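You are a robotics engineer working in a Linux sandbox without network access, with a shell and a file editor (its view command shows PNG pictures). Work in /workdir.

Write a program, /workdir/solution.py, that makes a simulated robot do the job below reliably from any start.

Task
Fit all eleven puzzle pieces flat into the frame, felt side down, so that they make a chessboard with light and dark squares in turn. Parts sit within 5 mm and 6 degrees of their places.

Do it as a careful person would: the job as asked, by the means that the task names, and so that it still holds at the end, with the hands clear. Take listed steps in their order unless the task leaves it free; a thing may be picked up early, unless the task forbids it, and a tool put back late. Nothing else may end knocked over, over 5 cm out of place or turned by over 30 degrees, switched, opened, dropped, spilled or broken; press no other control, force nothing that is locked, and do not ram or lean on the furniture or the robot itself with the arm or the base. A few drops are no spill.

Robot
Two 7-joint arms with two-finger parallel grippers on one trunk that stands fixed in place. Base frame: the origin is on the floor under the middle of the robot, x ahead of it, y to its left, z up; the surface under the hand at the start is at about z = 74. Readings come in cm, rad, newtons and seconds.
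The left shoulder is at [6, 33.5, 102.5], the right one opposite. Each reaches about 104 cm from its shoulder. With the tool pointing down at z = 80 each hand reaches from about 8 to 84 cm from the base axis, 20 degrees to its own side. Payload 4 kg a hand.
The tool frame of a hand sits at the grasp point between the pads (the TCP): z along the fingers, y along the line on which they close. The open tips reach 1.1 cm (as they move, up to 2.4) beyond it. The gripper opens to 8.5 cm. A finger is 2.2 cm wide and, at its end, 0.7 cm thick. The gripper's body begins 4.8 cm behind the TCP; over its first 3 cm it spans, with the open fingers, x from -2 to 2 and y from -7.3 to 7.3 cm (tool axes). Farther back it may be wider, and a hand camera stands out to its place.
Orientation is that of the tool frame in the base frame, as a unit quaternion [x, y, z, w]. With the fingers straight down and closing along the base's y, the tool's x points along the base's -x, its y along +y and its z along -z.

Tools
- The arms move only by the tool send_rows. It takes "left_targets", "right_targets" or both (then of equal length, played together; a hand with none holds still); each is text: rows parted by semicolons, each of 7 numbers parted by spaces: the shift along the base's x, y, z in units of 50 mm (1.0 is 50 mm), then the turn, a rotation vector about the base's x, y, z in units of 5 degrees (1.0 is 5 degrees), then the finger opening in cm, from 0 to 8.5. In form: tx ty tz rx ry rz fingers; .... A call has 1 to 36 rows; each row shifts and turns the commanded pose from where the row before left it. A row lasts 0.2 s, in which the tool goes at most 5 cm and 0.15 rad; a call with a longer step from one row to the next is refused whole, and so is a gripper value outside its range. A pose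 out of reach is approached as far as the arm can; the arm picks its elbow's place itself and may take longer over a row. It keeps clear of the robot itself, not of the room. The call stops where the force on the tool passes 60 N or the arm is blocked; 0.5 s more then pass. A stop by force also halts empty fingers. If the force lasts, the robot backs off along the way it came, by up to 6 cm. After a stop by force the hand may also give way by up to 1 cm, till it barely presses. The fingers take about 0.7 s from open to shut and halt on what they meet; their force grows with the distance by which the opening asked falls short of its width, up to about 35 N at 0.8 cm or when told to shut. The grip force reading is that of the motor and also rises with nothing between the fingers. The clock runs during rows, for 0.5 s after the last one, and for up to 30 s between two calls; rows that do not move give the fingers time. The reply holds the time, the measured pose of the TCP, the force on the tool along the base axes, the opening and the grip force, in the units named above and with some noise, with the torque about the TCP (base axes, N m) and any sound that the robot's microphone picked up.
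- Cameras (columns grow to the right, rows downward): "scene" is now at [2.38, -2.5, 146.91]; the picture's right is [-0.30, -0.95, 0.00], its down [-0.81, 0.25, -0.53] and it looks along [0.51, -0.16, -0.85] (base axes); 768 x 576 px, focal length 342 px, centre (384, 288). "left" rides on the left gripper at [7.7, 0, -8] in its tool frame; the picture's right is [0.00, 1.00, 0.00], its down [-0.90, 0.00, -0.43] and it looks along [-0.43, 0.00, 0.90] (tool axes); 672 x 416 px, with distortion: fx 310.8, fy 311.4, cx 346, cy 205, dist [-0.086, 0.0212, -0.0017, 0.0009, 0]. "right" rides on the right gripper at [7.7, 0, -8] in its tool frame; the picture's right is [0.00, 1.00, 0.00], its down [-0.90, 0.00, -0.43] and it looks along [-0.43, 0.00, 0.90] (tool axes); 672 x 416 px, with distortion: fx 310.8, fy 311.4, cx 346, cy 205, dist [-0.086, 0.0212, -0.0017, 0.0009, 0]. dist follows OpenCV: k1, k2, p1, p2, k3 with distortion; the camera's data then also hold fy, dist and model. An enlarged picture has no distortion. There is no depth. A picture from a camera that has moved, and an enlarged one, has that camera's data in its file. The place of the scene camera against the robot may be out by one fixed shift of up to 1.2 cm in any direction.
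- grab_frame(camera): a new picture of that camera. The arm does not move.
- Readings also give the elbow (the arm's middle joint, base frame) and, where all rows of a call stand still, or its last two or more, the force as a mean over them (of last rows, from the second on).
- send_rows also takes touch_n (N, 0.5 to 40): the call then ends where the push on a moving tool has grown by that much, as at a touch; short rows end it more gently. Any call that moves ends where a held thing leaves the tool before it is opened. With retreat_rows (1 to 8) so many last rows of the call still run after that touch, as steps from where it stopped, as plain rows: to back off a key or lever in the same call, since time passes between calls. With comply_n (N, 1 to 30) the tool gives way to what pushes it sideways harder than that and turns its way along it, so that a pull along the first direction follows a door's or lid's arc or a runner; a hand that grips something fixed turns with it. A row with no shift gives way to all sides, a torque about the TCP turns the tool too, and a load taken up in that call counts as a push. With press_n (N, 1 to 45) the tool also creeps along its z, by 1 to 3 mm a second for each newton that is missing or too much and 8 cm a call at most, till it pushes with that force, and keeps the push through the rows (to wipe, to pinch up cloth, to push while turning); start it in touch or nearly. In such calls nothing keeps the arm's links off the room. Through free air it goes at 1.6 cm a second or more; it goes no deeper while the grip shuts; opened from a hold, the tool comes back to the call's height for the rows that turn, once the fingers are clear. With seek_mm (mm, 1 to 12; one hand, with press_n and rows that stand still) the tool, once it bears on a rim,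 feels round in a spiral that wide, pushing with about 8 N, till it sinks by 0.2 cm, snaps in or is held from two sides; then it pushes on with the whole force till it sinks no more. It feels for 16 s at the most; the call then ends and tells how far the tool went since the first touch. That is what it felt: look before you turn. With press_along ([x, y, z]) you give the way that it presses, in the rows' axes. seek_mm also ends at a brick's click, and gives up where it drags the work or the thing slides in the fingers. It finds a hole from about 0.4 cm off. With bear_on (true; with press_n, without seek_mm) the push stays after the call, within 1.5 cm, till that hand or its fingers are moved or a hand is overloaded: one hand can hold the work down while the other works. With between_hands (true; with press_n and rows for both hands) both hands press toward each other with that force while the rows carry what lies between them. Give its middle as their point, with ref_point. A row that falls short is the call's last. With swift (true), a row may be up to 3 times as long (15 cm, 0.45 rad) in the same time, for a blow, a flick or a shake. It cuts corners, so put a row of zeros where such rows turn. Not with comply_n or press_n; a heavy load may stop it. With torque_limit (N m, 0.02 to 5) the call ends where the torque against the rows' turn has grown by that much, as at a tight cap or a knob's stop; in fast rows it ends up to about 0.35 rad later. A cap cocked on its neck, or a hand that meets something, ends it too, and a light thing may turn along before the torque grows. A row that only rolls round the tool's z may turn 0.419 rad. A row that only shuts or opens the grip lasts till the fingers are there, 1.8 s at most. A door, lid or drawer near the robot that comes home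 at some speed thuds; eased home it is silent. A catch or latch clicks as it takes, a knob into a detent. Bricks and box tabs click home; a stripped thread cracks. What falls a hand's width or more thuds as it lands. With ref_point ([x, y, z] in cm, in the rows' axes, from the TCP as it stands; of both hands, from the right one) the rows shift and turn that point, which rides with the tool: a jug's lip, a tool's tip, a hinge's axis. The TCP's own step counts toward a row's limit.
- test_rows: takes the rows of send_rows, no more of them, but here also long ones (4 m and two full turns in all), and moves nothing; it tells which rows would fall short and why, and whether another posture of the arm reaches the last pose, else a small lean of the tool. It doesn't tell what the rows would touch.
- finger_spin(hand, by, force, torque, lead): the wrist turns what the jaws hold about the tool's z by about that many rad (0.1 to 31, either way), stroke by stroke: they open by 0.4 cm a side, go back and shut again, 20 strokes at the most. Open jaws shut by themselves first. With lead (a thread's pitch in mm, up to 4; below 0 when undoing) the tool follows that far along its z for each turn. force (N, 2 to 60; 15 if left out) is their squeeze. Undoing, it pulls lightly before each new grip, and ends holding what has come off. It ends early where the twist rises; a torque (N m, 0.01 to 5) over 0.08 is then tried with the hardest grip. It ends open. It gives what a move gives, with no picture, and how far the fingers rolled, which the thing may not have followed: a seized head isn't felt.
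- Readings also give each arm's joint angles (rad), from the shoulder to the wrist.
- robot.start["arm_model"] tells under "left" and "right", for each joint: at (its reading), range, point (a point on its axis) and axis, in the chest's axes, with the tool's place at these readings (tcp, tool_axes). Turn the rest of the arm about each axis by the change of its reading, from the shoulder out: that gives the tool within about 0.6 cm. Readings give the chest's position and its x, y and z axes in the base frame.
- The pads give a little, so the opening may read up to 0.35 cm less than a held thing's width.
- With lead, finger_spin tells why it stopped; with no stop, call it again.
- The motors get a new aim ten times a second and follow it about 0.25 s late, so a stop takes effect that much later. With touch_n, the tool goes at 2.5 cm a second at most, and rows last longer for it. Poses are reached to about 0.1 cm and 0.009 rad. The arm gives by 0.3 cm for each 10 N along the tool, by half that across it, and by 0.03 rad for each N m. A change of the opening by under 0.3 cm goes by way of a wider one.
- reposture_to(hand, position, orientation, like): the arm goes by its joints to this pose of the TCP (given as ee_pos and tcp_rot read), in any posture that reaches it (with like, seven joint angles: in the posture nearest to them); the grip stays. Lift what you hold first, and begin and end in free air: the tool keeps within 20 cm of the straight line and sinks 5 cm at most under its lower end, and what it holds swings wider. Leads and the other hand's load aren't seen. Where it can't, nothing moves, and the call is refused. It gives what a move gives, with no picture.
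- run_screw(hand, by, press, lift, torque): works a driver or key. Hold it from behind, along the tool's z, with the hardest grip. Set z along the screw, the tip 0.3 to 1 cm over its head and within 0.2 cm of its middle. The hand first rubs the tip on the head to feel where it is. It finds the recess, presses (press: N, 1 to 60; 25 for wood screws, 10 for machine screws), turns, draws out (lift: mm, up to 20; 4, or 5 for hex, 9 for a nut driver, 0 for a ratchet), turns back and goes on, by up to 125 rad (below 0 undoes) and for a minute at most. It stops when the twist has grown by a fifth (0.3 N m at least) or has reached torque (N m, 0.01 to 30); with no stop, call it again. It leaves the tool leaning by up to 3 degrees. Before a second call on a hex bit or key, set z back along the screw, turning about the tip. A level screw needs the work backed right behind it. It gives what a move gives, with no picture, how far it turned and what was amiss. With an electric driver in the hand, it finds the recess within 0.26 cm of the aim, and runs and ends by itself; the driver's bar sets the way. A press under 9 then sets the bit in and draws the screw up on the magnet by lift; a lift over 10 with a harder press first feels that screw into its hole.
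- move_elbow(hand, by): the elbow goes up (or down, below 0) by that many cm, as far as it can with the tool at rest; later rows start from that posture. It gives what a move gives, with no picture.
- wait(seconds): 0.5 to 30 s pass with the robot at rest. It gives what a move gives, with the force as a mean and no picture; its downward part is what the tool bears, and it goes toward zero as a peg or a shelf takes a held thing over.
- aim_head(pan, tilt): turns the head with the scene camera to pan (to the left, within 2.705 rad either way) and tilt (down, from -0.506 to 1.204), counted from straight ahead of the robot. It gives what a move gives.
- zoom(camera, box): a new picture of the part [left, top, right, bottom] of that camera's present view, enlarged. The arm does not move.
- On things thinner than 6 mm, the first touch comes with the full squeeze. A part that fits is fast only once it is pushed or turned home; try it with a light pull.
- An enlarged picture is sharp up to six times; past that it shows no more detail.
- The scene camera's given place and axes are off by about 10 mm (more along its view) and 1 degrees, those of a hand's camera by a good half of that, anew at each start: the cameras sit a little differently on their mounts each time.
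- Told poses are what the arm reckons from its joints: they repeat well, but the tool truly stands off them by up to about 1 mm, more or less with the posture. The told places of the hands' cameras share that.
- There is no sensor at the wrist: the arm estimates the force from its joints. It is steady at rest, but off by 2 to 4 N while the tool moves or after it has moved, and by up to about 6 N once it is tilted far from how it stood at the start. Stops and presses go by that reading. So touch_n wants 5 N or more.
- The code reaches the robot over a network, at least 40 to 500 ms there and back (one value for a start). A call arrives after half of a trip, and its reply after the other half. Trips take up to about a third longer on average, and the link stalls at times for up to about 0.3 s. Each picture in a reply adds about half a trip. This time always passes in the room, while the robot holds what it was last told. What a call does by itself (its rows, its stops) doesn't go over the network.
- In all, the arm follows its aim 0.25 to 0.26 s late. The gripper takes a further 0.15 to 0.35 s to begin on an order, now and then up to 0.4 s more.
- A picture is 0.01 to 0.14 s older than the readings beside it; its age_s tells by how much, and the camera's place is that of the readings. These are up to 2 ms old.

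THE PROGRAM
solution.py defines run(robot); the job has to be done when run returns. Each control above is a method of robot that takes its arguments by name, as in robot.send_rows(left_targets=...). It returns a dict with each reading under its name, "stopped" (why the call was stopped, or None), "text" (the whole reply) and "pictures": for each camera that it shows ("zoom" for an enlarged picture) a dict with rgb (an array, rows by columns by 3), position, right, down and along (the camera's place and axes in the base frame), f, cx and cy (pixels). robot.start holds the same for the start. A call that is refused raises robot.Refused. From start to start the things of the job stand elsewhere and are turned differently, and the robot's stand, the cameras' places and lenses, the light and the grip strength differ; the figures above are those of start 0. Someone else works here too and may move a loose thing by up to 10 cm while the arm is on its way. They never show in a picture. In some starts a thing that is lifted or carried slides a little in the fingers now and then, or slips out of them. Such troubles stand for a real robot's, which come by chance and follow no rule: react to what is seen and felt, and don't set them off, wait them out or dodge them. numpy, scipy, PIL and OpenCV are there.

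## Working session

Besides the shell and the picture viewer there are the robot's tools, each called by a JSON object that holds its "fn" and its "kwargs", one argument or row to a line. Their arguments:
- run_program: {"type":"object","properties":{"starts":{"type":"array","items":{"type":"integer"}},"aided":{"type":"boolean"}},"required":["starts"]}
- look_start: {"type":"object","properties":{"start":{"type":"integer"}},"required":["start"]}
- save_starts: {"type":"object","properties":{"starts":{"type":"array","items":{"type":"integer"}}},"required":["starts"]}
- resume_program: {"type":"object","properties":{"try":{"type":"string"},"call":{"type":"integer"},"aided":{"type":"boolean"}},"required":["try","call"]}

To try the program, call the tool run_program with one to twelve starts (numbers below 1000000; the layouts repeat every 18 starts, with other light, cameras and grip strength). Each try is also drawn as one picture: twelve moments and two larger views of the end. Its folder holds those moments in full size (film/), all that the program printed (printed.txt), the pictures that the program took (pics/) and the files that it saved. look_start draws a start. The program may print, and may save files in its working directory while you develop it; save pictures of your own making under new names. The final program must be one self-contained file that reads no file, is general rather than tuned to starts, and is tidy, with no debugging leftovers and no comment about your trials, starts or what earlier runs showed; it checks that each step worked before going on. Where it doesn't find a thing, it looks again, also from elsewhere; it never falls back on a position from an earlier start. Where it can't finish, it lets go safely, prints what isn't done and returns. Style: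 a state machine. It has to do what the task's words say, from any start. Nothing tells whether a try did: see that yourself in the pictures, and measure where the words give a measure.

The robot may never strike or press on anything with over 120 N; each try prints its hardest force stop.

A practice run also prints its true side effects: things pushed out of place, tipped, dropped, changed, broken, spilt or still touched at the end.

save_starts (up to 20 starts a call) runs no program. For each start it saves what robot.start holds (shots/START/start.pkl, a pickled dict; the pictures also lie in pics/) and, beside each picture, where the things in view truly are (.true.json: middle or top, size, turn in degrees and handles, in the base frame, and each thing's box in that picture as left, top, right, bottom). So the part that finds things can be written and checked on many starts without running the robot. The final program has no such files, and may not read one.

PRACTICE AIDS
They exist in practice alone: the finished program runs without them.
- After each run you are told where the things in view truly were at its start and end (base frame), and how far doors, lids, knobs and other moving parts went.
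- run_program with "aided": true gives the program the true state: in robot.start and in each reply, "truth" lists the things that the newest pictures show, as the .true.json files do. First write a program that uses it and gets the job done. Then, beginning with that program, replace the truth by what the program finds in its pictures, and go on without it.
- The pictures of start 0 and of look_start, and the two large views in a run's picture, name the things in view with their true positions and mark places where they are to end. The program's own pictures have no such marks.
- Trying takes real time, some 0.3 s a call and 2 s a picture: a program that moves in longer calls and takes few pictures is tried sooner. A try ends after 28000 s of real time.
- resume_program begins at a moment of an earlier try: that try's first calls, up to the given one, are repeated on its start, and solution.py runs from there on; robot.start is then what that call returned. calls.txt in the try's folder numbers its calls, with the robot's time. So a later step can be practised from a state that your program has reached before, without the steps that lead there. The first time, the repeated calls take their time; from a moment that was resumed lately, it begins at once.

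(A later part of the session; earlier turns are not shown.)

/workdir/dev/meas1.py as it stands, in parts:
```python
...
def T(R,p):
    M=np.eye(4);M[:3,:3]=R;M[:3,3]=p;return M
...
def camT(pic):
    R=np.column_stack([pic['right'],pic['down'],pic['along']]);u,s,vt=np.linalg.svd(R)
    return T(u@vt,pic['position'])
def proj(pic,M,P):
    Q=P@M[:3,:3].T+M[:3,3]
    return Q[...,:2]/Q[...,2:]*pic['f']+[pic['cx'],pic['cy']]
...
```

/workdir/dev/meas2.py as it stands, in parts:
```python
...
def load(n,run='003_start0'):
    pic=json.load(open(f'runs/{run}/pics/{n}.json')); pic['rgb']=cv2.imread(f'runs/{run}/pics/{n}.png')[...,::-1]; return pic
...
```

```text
truly, at the end (base frame, cm): puzzle frame middle [65.5, -15.9, 74.8], turned 88.0 degrees; puzzle piece middle [72.9, -37.3, 74.9], turned -86.0 degrees; puzzle piece middle [54.7, -62.6, 74.9], turned 32.0 degrees; puzzle piece middle [58.6, -32.1, 74.9], turned 7.0 degrees; puzzle piece middle [53.0, 2.0, 74.9], turned 58.0 degrees; puzzle piece middle [58.6, -42.1, 74.9], turned -117.0 degrees; puzzle piece middle [59.5, 10.9, 74.9], turned 81.0 degrees; puzzle piece middle [75.3, 5.9, 74.9], turned 103.0 degrees; puzzle piece middle [59.0, -51.5, 74.9], turned 100.0 degrees; puzzle piece middle [77.4, 21.2, 74.9], turned 153.0 degrees; puzzle piece middle [49.7, -13.5, 74.9], turned -94.0 degrees; puzzle piece middle [86.1, -24.9, 74.9], turned 5.0 degrees
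59.5, 10.9, 74.9], 'size': [3.9, 5.9, 1.8], 'yaw': 81.0, 'tilt': 0, 'foot_top_z': [74.0, 75.8]}, {'name': 'puzzle piece', 'centre': [75.3, 5.9, 74.9], 'size': [5.9, 5.9, 1.8], 'yaw': 103.0, 'tilt': 0, 'foot_top_z': [74.0, 75.8]}, {'name': 'puzzle piece', 'centre': [59.0, -51.5, 74.9], 'size': [5.9, 5.9, 1.8], 'yaw': 100.0, 'tilt': 0, 'foot_top_z': [74.0, 75.8]}, {'name': 'puzzle piece', 'centre': [77.4, 21.2, 74.9], 'size': [5.9, 5.9, 1.8], 'yaw': 153.0, 'tilt': 0, 'foot_top_z': [74.0, 75.8]}, {'name': 'puzzle piece', 'centre': [49.7, -13.5, 74.9], 'size': [5.9, 5.9, 1.8], 'yaw': -94.0, 'tilt': 0, 'foot_top_z': [74.0, 75.8]}, {'name': 'puzzle piece', 'centre': [86.1, -24.9, 74.9], 'size': [7.9, 3.9, 1.8], 'yaw': 5.0, 'tilt': 0, 'foot_top_z': [74.0, 75.8]}], 'pictures': {}}
{'stopped': None, 'text': 'every row is in reach', 'every row is in reach': '', 'truth': [{'name': 'puzzle frame', 'centre': [65.5, -15.9, 74.8], 'size': [19.3, 19.3, 1.6], 'yaw': 88.0, 'tilt': 0, 'foot_top_z': [74.0, 75.6]}, {'name': 'puzzle piece', 'centre': [72.9, -37.3, 74.9], 'size': [3.9, 7.9, 1.8], 'yaw': -86.0, 'tilt': 0, 'foot_top_z': [74.0, 75.8]}, {'name': 'puzzle piece', 'centre': [54.7, -62.6, 74.9], 'size': [5.9, 5.9, 1.8], 'yaw': 32.0, 'tilt': 0, 'foot_top_z': [74.0, 75.8]}, {'name': 'puzzle piece', 'centre': [58.6, -32.1, 74.9], 'size': [7.9, 3.9, 1.8], 'yaw': 7.0, 'tilt': 0, 'foot_top_z': [74.0, 75.8]}, {'name': 'puzzle piece', 'centre': [53.0, 2.0, 74.9], 'size': [3.9, 7.9, 1.8], 'yaw': 58.0, 'tilt': 0, 'foot_top_z': [74.0, 75.8]}, {'name': 'puzzle piece', 'centre': [58.6, -42.1, 74.9], 'size': [3.9, 7.9, 1.8], 'yaw': -117.0, 'tilt': 0, 'foot_top_z': [74.0, 75.8]}, {'name': 'puzzle piece', 'centre': [59.5, 10.9, 74.9], 'size': [3.9, 5.9, 1.8], 'yaw': 81.0, 'tilt': 0, 'foot_top_z': [74.0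, 75.8]}, {'name': 'puzzle piece', 'centre': [75.3, 5.9, 74.9], 'size': [5.9, 5.9, 1.8], 'yaw': 103.0, 'tilt': 0, 'foot_top_z': [74.0, 75.8]}, {'name': 'puzzle piece', 'centre': [59.0, -51.5, 74.9], 'size': [5.9, 5.9, 1.8], 'yaw': 100.0, 'tilt': 0, 'foot_top_z': [74.0, 75.8]}, {'name': 'puzzle piece', 'centre': [77.4, 21.2, 74.9], 'size': [5.9, 5.9, 1.8], 'yaw': 153.0, 'tilt': 0, 'foot_top_z': [74.0, 75.8]}, {'name': 'puzzle piece', 'centre': [49.7, -13.5, 74.9], 'size': [5.9, 5.9, 1.8], 'yaw': -94.0, 'tilt': 0, 'foot_top_z': [74.0, 75.8]}, {'name': 'puzzle piece', 'centre': [86.1, -24.9, 74.9], 'size': [7.9, 3.9, 1.8], 'yaw': 5.0, 'tilt': 0, 'foot_top_z': [74.0, 75.8]}], 'pictures': {}}

start 16: the program ran to its end; ended at 11 s after 16 calls; force stops 0; side effects: none; picture: runs/005_start16/film.png
truly, at the start (base frame, cm): puzzle frame middle [59.5, -7.0, 74.8], turned 106.0 degrees; puzzle piece middle [78.4, -24.7, 74.9], turned 52.0 degrees; puzzle piece middle [53.4, -48.9, 74.9], turned -120.0 degrees; puzzle piece middle [39.0, -24.8, 74.9], turned -96.0 degrees; puzzle piece middle [41.8, 13.4, 74.9], turned -14.0 degrees; puzzle piece middle [49.7, -29.6, 74.9], turned -57.0 degrees; puzzle piece middle [52.0, 16.3, 74.9], turned -28.0 degrees; puzzle piece middle [61.4, 12.5, 74.9], turned 81.0 degrees; puzzle piece middle [37.5, -41.1, 74.9], turned 38.0 degrees; puzzle piece middle [70.6, 24.8, 74.9], turned -78.0 degrees; puzzle piece middle [36.3, -0.5, 74.9], turned -178.0 degrees; puzzle piece middle [37.8, -13.5, 74.9], turned 52.0 degrees; trackball ball middle [64.5, -42.5, 76.5], turned 155.0 degrees; small dish middle [64.5, -42.5, 75.1], turned -113.0 degrees
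truly, at the end (base frame, cm): puzzle frame middle [59.5, -7.0, 74.8], turned 106.0 degrees; puzzle piece middle [78.4, -24.7, 74.9], turned 52.0 degrees; puzzle piece middle [53.4, -48.9, 74.9], turned -120.0 degrees; puzzle piece middle [39.0, -24.8, 74.9], turned -96.0 degrees; puzzle piece middle [41.8, 13.4, 74.9], turned -14.0 degrees; puzzle piece middle [49.7, -29.6, 74.9], turned -57.0 degrees; puzzle piece middle [52.0, 16.3, 74.9], turned -28.0 degrees; puzzle piece middle [61.4, 12.5, 74.9], turned 81.0 degrees; puzzle piece middle [37.5, -41.1, 74.9], turned 38.0 degrees; puzzle piece middle [70.6, 24.8, 74.9], turned -78.0 degrees; puzzle piece middle [36.3, -0.5, 74.9], turned -178.0 degrees; puzzle piece middle [37.8, -13.5, 74.9], turned 52.0 degrees; gear cover middle [39.7, -65.0, 75.3], turned -90.0 degrees; new gear middle [49.7, -61.0, 76.0], turned -90.0 degrees; gear holder middle [49.7, -65.0, 75.0], turned -90.0 degrees
.7, -65.0, 75.3], 'size': [6.8, 3.6, 2.6], 'yaw': -90.0, 'tilt': 0, 'foot_top_z': [74.0, 76.6]}, {'name': 'new gear', 'centre': [49.7, -61.0, 76.0], 'size': [2.5, 2.3, 1.6], 'yaw': -90.0, 'tilt': 0, 'foot_top_z': [75.2, 76.7]}, {'name': 'gear holder', 'centre': [49.7, -65.0, 75.0], 'size': [13.0, 6.0, 2.1], 'yaw': -90.0, 'tilt': 0, 'foot_top_z': [74.0, 76.1]}], 'pictures': {}}
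{'stopped': None, 'text': 'every row is in reach', 'every row is in reach': '', 'truth': [{'name': 'puzzle frame', 'centre': [59.5, -7.0, 74.8], 'size': [19.3, 19.3, 1.6], 'yaw': 106.0, 'tilt': 0, 'foot_top_z': [74.0, 75.6]}, {'name': 'puzzle piece', 'centre': [78.4, -24.7, 74.9], 'size': [3.9, 7.9, 1.8], 'yaw': 52.0, 'tilt': 0, 'foot_top_z': [74.0, 75.8]}, {'name': 'puzzle piece', 'centre': [53.4, -48.9, 74.9], 'size': [5.9, 5.9, 1.8], 'yaw': -120.0, 'tilt': 0, 'foot_top_z': [74.0, 75.8]}, {'name': 'puzzle piece', 'centre': [39.0, -24.8, 74.9], 'size': [7.9, 3.9, 1.8], 'yaw': -96.0, 'tilt': 0, 'foot_top_z': [74.0, 75.8]}, {'name': 'puzzle piece', 'centre': [41.8, 13.4, 74.9], 'size': [3.9, 7.9, 1.8], 'yaw': -14.0, 'tilt': 0, 'foot_top_z': [74.0, 75.8]}, {'name': 'puzzle piece', 'centre': [49.7, -29.6, 74.9], 'size': [3.9, 7.9, 1.8], 'yaw': -57.0, 'tilt': 0, 'foot_top_z': [74.0, 75.8]}, {'name': 'puzzle piece', 'centre': [52.0, 16.3, 74.9], 'size': [3.9, 5.9, 1.8], 'yaw': -28.0, 'tilt': 0, 'foot_top_z': [74.0, 75.8]}, {'name': 'puzzle piece', 'centre': [61.4, 12.5, 74.9], 'size': [5.9, 5.9, 1.8], 'yaw': 81.0, 'tilt': 0, 'foot_top_z': [74.0, 75.8]}, {'name': 'puzzle piece', 'centre': [37.5, -41.1, 74.9], 'size': [5.9, 5.9, 1.8], 'yaw': 38.0, 'tilt': 0, 'foot_top_z': [74.0, 75.8]}, {'name': 'puzzle piece', 'centre': [70.6, 24.8, 74.9], 'size': [5.9, 5.9, 1.8], 'yaw': -78.0, 'tilt': 0, 'foot_top_z': [74.0, 75.8]}, {'name': 'puzzle piece', 'centre': [36.3, -0.5, 74.9], 'size': [5.9, 5.9, 1.8], 'yaw': -178.0, 'tilt': 0, 'foot_top_z': [74.0, 75.8]}, {'name': 'puzzle piece', 'centre': [37.8, -13.5, 74.9], 'size': [7.9, 3.9, 1.8], 'yaw': 52.0, 'tilt': 0, 'foot_top_z': [74.0, 75.8]}, {'name': 'gear cover', 'centre': [39.7, -65.0, 75.3], 'size': [6.8, 3.6, 2.6], 'yaw': -90.0, 'tilt':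 0, 'foot_top_z': [74.0, 76.6]}, {'name': 'new gear', 'centre': [49.7, -61.0, 76.0], 'size': [2.5, 2.3, 1.6], 'yaw': -90.0, 'tilt': 0, 'foot_top_z': [75.2, 76.7]}, {'name': 'gear holder', 'centre': [49.7, -65.0, 75.0], 'size': [13.0, 6.0, 2.1], 'yaw': -90.0, 'tilt': 0, 'foot_top_z': [74.0, 76.1]}], 'pictures': {}}
```

```bash
cd /workdir; for i in 0 1 2 5 6 7 8 9 12 13 15 16; do echo "== $i"; grep '^move' runs/005_start$i/printed.txt | sed 's/ err.* q / q /' | cut -c1-220 | awk 'NR%2==0 || /reach/'; done | head -60; grep -o "'text': '[^']*'" runs/005_start0/printed.txt;  python3 -c "
import cv2, numpy as np,pickle
ims=[pickle.load(open(f'runs/005_start{i}/log.pkl','rb'))[0]['pic']['rgb'][...,::-1] for i in (0,8,13,15)]
cv2.imwrite('tmp/a.png',np.vstack([np.hstack(ims[i:i+2]) for i in (0,2)]))
"
```

```text
== 0
move t 4.5 p [29.92, 45.97, 109.95] q [-0.452, -0.096, 0.045, 1.777, 0.003, 1.463, 1.548] None []
move t 9.2 p [29.89, -45.97, 109.95] q [-1.058, -0.099, -0.487, 1.766, -0.047, 1.459, 1.625] None []
== 1
move t 4.8 p [29.95, 46.0, 110.02] q [-0.485, -0.094, 0.017, 1.773, 0.0, 1.466, 1.543] None []
move t 9.6 p [30.03, -46.01, 110.03] q [-1.847, -0.201, -1.073, 1.749, -0.18, 1.492, 1.841] None []
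== 2
move t 4.6 p [29.89, 45.99, 109.97] q [-0.67, -0.094, -0.147, 1.773, -0.016, 1.461, 1.576] None []
move t 9.1 p [29.94, -45.97, 110.0] q [-0.745, -0.096, -0.218, 1.772, -0.017, 1.459, 1.576] None []
== 5
move t 4.4 p [30.0, 45.95, 110.05] q [-0.787, -0.094, -0.253, 1.768, -0.026, 1.461, 1.581] None []
move t 9.1 p [30.01, -45.94, 109.97] q [-0.752, -0.093, -0.222, 1.77, -0.023, 1.459, 1.58] None []
== 6
move t 4.5 p [29.95, 45.96, 110.05] q [-0.752, -0.093, -0.223, 1.768, -0.021, 1.464, 1.574] None []
move t 9.3 p [30.06, -45.94, 110.03] q [-1.396, -0.113, -0.775, 1.754, -0.082, 1.468, 1.682] None []
== 7
move t 4.8 p [29.9, 45.99, 110.04] q [-1.285, -0.112, -0.675, 1.761, -0.07, 1.463, 1.658] None []
move t 9.5 p [30.0, -45.98, 109.95] q [-0.744, -0.094, -0.209, 1.773, -0.024, 1.457, 1.583] None []
== 8
move t 5.9 p [30.1, 46.02, 110.05] q [-0.41, -0.093, 0.08, 1.772, 0.007, 1.464, 1.536] None []
move t 9.5 p [37.3, -41.14, 108.57] q [0.644, 0.986, 2.302, 1.728, -0.78, 2.051, -3.058] None ['right hand out of reach, approached as far as the arm can: row 4 (row 4: joint 6, 7 at its end (1 is at the shoulder); short
== 9
move t 4.5 p [29.92, 45.97, 110.03] q [-0.831, -0.091, -0.286, 1.766, -0.03, 1.464, 1.59] None []
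move t 9.1 p [29.98, -45.99, 109.97] q [-0.74, -0.091, -0.211, 1.77, -0.019, 1.461, 1.58] None []
== 12
move t 4.5 p [29.95, 45.93, 109.98] q [-1.119, -0.099, -0.541, 1.763, -0.052, 1.461, 1.627] None []
move t 9.0 p [29.98, -45.97, 109.94] q [-0.942, -0.093, -0.387, 1.765, -0.038, 1.463, 1.606] None []
== 13
move t 4.7 p [29.95, 46.0, 110.04] q [-0.972, -0.096, -0.41, 1.765, -0.04, 1.463, 1.611] None []
move t 9.3 p [29.94, -46.01, 109.99] q [-0.981, -0.096, -0.417, 1.766, -0.042, 1.461, 1.616] None []
== 15
move t 4.5 p [29.9, 46.01, 109.98] q [-0.956, -0.096, -0.396, 1.768, -0.038, 1.459, 1.609] None []
move t 9.1 p [30.04, -46.02, 110.02] q [-0.995, -0.094, -0.435, 1.765, -0.042, 1.461, 1.613] None []
== 16
move t 4.5 p [29.9, 46.02, 110.0] q [-0.717, -0.093, -0.19, 1.77, -0.016, 1.463, 1.574] None []
move t 9.0 p [29.96, -46.01, 109.96] q [-0.963, -0.094, -0.403, 1.766, -0.042, 1.459, 1.616] None []
'text': 'right hand would fall short: row 3, 4 (row 3: joint 4 at its end (1 is at the shoulder); short by 10.9 cm and 0.0 rad; no clear posture reaches the last pose from here)'
'text': 'every row is in reach'
'text': 'right hand would fall short: row 3 (row 3: joint 7 at its end (1 is at the shoulder); short by 0.0 cm and 2.217 rad; another posture of the arm reaches the last pose)'
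'text': 'every row is in reach'
```

View /workdir/tmp/a.png

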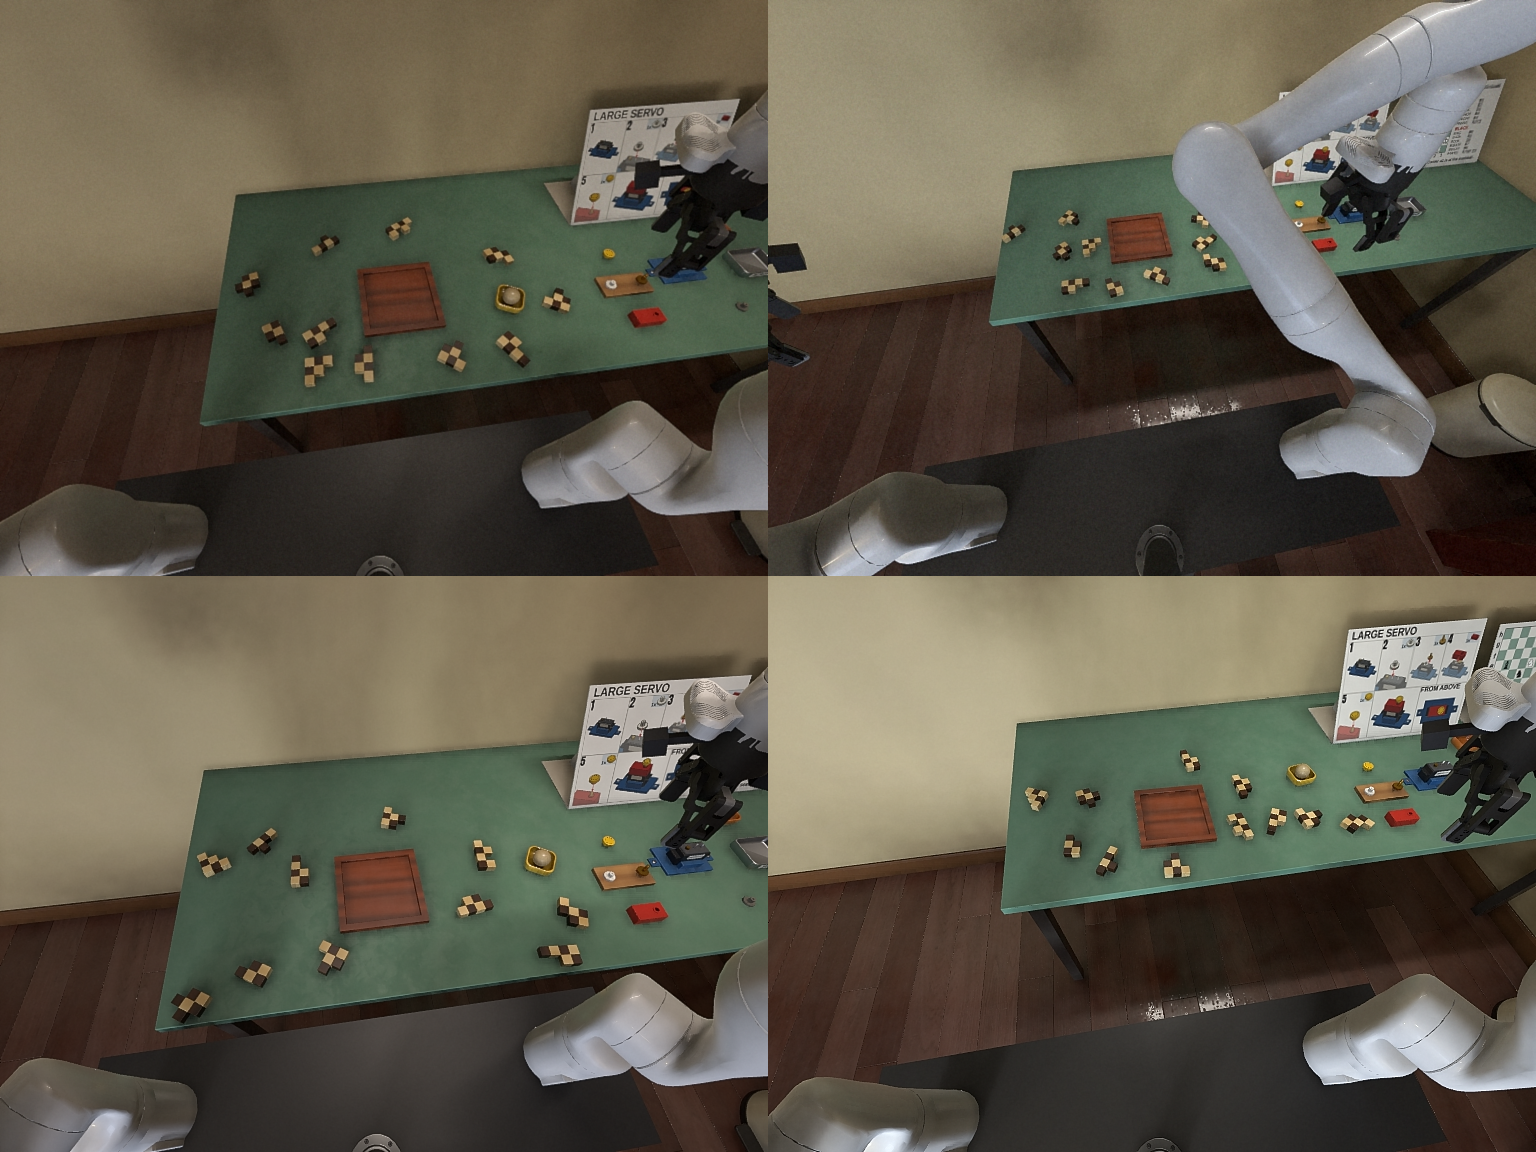

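```bash
cd /workdir
python3 -c "
import pickle,numpy as np
for i in range(18):
    s=pickle.load(open(f'shots/{i}/start.pkl','rb'))
    print(i,s['left_ee_pos'],np.round(s['left_joint angles'],1),s['right_ee_pos'],np.round(s['right_joint angles'],1), np.round(s['right_tcp_rot'],1),s['chest position'][2])
"
cat > dev/shapes.py <<'EOF'
import sys; sys.path.insert(0,'dev')
from meas1 import *
rows=[]
for st in (0,2,5,12,13,16):
    L=pickle.load(open(f'runs/005_start{st}/log.pkl','rb'))
    ps=[t for t in L[0]['truth'] if t['name']=='puzzle piece']
    row=[]
    for t in ps:
        W=T(Ro.from_euler('z',t['yaw'],degrees=True).as_matrix(),t['centre'][:2]+[75.8])
        g=np.mgrid[0:130,0:130]; P=np.stack([(g[1]-65)/10,-(g[0]-65)/10,0*g[0]],-1)
        best=None
        for l in L:
            pic=l['pic']; uv=proj(pic,np.linalg.inv(camT(pic))@W,P)
            if uv.min()>0 and uv[...,0].max()<768 and uv[...,1].max()<576: best=(pic,uv)
        row.append(cv2.remap(best[0]['rgb'],best[1].astype(np.float32),None,cv2.INTER_LINEAR))
    rows.append(np.hstack(row))
cv2.imwrite('tmp/a.png',np.vstack(rows)[...,::-1])
EOF
python3 dev/shapes.py
```

```text
0 [42.56, 17.43, 106.45] [ 0.   0.2 -0.5  1.5  0.1  1.4  2.6] [49.81, -21.77, 105.02] [-0.3  0.5 -1.   1.4  0.4  1.5  2.5] [0. 1. 0. 0.] 102.46
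1 [44.03, 13.36, 107.22] [ 0.1  0.3 -0.5  1.4  0.2  1.4  2.5] [46.81, -27.65, 102.31] [-0.7  0.7 -1.4  1.6  0.7  1.5  2.3] [0. 1. 0. 0.] 102.47
2 [49.27, 22.96, 99.58] [-0.2  0.4 -0.6  1.6  0.3  1.2  2.7] [43.02, -16.33, 108.26] [-0.1  0.3 -0.8  1.5  0.2  1.5  2.5] [ 0.  1.  0. -0.] 102.48
3 [44.63, 10.87, 107.65] [ 0.2  0.4 -0.5  1.4  0.2  1.5  2.5] [45.76, -29.36, 104.35] [-0.8  0.6 -1.5  1.6  0.6  1.5  2.4] [0. 1. 0. 0.] 102.48
4 [43.34, 15.38, 108.45] [ 0.   0.3 -0.6  1.4  0.2  1.5  2.5] [48.5, -24.54, 102.77] [-0.5  0.6 -1.2  1.5  0.5  1.4  2.4] [0. 1. 0. 0.] 102.49
5 [48.7, 24.12, 100.58] [-0.3  0.4 -0.7  1.6  0.3  1.3  2.7] [52.18, -15.05, 100.86] [-0.   0.6 -0.7  1.3  0.4  1.4  2.5] [0. 1. 0. 0.] 102.49
6 [50.48, 20.2, 105.31] [-0.2  0.5 -0.7  1.4  0.3  1.4  2.6] [48.19, -25.21, 107.93] [-0.5  0.5 -1.2  1.4  0.5  1.6  2.5] [0. 1. 0. 0.] 102.49
7 [46.88, 27.5, 102.0] [-0.6  0.5 -1.2  1.6  0.5  1.4  2.5] [52.59, -13.58, 100.46] [ 0.   0.6 -0.7  1.3  0.4  1.4  2.5] [0. 1. 0. 0.] 102.48
8 [45.24, 7.81, 102.43] [ 0.3  0.4 -0.4  1.4  0.2  1.3  2.4] [50.78, -36.34, 99.89] [ 0.6  0.5  1.1  1.6 -0.5  1.3 -2.6] [0. 1. 0. 0.] 102.47
9 [43.65, 14.51, 107.6] [-0.1  0.4 -0.9  1.4  0.3  1.5  2.4] [43.03, -16.18, 108.13] [-0.1  0.3 -0.8  1.5  0.2  1.5  2.5] [-0.  1. -0.  0.] 102.49
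10 [42.2, 18.2, 107.29] [-0.   0.2 -0.5  1.5  0.1  1.4  2.6] [51.08, -18.57, 103.03] [-0.2  0.5 -0.8  1.4  0.4  1.4  2.5] [0. 1. 0. 0.] 102.48
11 [51.64, 16.89, 98.93] [ 0.   0.5 -0.5  1.4  0.2  1.3  2.6] [52.95, -33.58, 100.42] [-0.7  0.7 -1.2  1.4  0.6  1.4  2.6] [0. 1. 0. 0.] 102.48
12 [48.25, 25.03, 100.46] [-0.5  0.5 -1.   1.6  0.5  1.3  2.5] [49.83, -21.61, 105.58] [-0.3  0.5 -0.9  1.4  0.4  1.5  2.6] [0. 1. 0. 0.] 102.48
13 [50.7, 19.47, 100.38] [-0.2  0.6 -0.9  1.5  0.4  1.3  2.5] [50.57, -19.94, 104.0] [-0.3  0.5 -0.9  1.4  0.4  1.4  2.5] [0. 1. 0. 0.] 102.48
14 [44.71, 10.85, 105.34] [ 0.1  0.4 -0.6  1.4  0.2  1.4  2.4] [48.5, -24.55, 104.03] [-0.5  0.5 -1.1  1.5  0.5  1.4  2.5] [0. 1. 0. 0.] 102.48
15 [50.92, 18.91, 101.5] [-0.2  0.6 -0.9  1.4  0.4  1.4  2.5] [49.48, -22.46, 103.26] [-0.4  0.5 -0.9  1.5  0.4  1.4  2.5] [0. 1. 0. 0.] 102.47
16 [51.5, 17.36, 102.32] [-0.1  0.5 -0.7  1.4  0.3  1.4  2.5] [50.87, -19.23, 99.73] [-0.2  0.6 -0.9  1.5  0.4  1.3  2.5] [-0.  1. -0.  0.] 102.47
17 [50.86, 19.11, 99.81] [-0.1  0.5 -0.6  1.5  0.3  1.3  2.6] [44.82, -30.66, 106.27] [-0.8  0.6 -1.5  1.6  0.6  1.6  2.4] [0. 1. 0. 0.] 102.47
```

View /workdir/tmp/a.png

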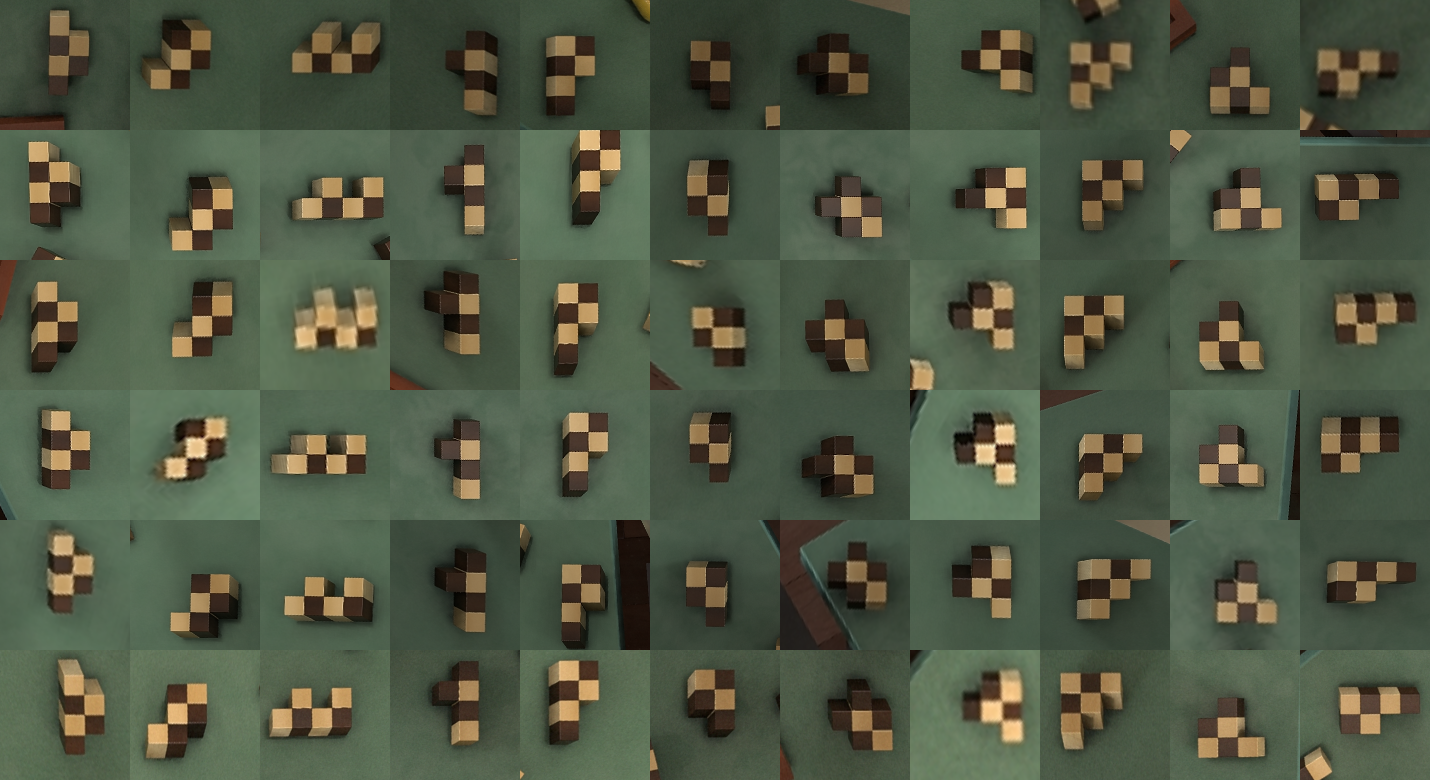

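```bash
cd /workdir; cat > dev/tile.py <<'EOF'
import numpy as np,time
PAT=["L./DL/LD/D.",".DL/.LD/LD.",".L.L/LDLD",".D/DL/.D/.L","LD/DL/L./D.","LD/DL/.D",".D./DLD/.DL",".DL/DLD/..L","LDL/DL./L..",".D./DL./LDL","LDLD/DL.."]
def cells(p):
    rows=p.split('/'); return [(x,len(rows)-1-y,c=='L') for y,r in enumerate(rows) for x,c in enumerate(r) if c!='.']
def solve(colour):
    first=[[] for _ in range(64)]
    for i,p in enumerate(PAT):
        c=cells(p)
        for k in range(4):
            mx=min(a for a,b,l in c);my=min(b for a,b,l in c); c=[(a-mx,b-my,l) for a,b,l in c]
            for dx in range(8-max(a for a,b,l in c)):
                for dy in range(8-max(b for a,b,l in c)):
                    if not colour or all((a+dx+b+dy)%2==l for a,b,l in c):
                        bits=[8*(b+dy)+a+dx for a,b,l in c]
                        first[min(bits)].append((i,sum(1<<b for b in bits)))
            c=[(-b,a,l) for a,b,l in c]
    out=[]
    def rec(m,used,ch):
        if m==2**64-1: out.append(ch);return
        b=(~m&(m+1)).bit_length()-1
        for i,mm in first[b]:
            if not used>>i&1 and not m&mm: rec(m|mm,used|1<<i,ch+[(i,mm)])
    rec(0,0,[]);return out
t=time.time();S=solve(True);print(len(S),time.time()-t)
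for y in range(7,-1,-1):
    print('   '.join(''.join('0123456789A'[[i for i,m in s if m>>(8*y+x)&1][0]] for x in range(8)) for s in S[:12]))
EOF
python3 dev/tile.py; python3 -c "
import pickle,numpy as np
for i in (0,8):
    s=pickle.load(open(f'shots/{i}/start.pkl','rb'))
    from scipy.spatial.transform import Rotation as Ro
    for h in ('left','right'):
        m=s['arm_model'][h]; P=np.array(m['point']);A=np.array(m['axis']);q=np.array(m['at'])
        # undo to zero configuration
        M=np.eye(4); pts=[];ax=[]
        for p,a,v in zip(P,A,q):
            pts.append(M[:3,:3]@p+M[:3,3]);ax.append(M[:3,:3]@a)
            R=Ro.from_rotvec(-v*a/np.linalg.norm(a)).as_matrix();E=np.eye(4);E[:3,:3]=R;E[:3,3]=p-R@p;M=M@E
        print(h,np.round(pts,2).tolist(),np.round(ax).tolist(),np.round(M[:3,:3]@m['tcp']+M[:3,3],2),np.round(M[:3,:3]@np.array(m['tool_axes']).T).tolist())
"
```

```text
2 0.030895471572875977
8889AAAA   32222110
8899AA77   32421100
86999777   33451100
66655447   34455660
06655443   74455666
00115433   77799968
00112423   77AA9988
01122223   AAAA9888
left [[6.0, 33.0, -12.84], [6.0, 33.54, 0.0], [6.0, 34.18, 21.04], [6.0, 33.54, 42.07], [5.99, 32.9, 62.91], [5.99, 32.89, 73.51], [5.99, 32.87, 90.25]] [[0.0, 0.0, -1.0], [-0.0, 1.0, 0.0], [-0.0, -0.0, 1.0], [0.0, 1.0, -0.0], [-0.0, 0.0, 1.0], [0.0, 1.0, -0.0], [-0.0, 0.0, 1.0]] [  5.99  32.87 104.46] [[-1.0, -0.0, -0.0], [0.0, -1.0, 0.0], [-0.0, 0.0, 1.0]]
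right [[6.0, -33.0, -12.84], [6.0, -33.54, 0.0], [6.0, -34.18, 21.03], [6.01, -33.54, 42.07], [6.0, -32.9, 62.91], [6.0, -32.88, 73.5], [6.0, -32.86, 90.24]] [[0.0, 0.0, 1.0], [0.0, 1.0, 0.0], [0.0, -0.0, -1.0], [-0.0, 1.0, -0.0], [0.0, -0.0, -1.0], [-0.0, 1.0, -0.0], [-0.0, 0.0, -1.0]] [  6.   -32.86 104.45] [[-1.0, 0.0, 0.0], [-0.0, -1.0, -0.0], [0.0, -0.0, 1.0]]
left [[6.0, 33.0, -12.84], [6.0, 33.54, 0.0], [6.0, 34.17, 21.03], [6.0, 33.54, 42.08], [6.0, 32.9, 62.92], [6.01, 32.88, 73.51], [6.0, 32.86, 90.25]] [[0.0, 0.0, -1.0], [-0.0, 1.0, 0.0], [0.0, 0.0, 1.0], [0.0, 1.0, 0.0], [0.0, -0.0, 1.0], [0.0, 1.0, -0.0], [0.0, -0.0, 1.0]] [  6.01  32.86 104.46] [[-1.0, -0.0, 0.0], [0.0, -1.0, -0.0], [0.0, -0.0, 1.0]]
right [[6.0, -33.0, -12.84], [6.0, -33.53, 0.0], [6.0, -34.18, 21.04], [6.0, -33.54, 42.08], [6.01, -32.9, 62.92], [6.01, -32.88, 73.52], [6.02, -32.86, 90.26]] [[0.0, 0.0, 1.0], [0.0, 1.0, 0.0], [-0.0, -0.0, -1.0], [-0.0, 1.0, 0.0], [-0.0, 0.0, -1.0], [-0.0, 1.0, 0.0], [-0.0, -0.0, -1.0]] [  6.02 -32.86 104.47] [[-1.0, 0.0, 0.0], [-0.0, -1.0, 0.0], [0.0, 0.0, 1.0]]
```

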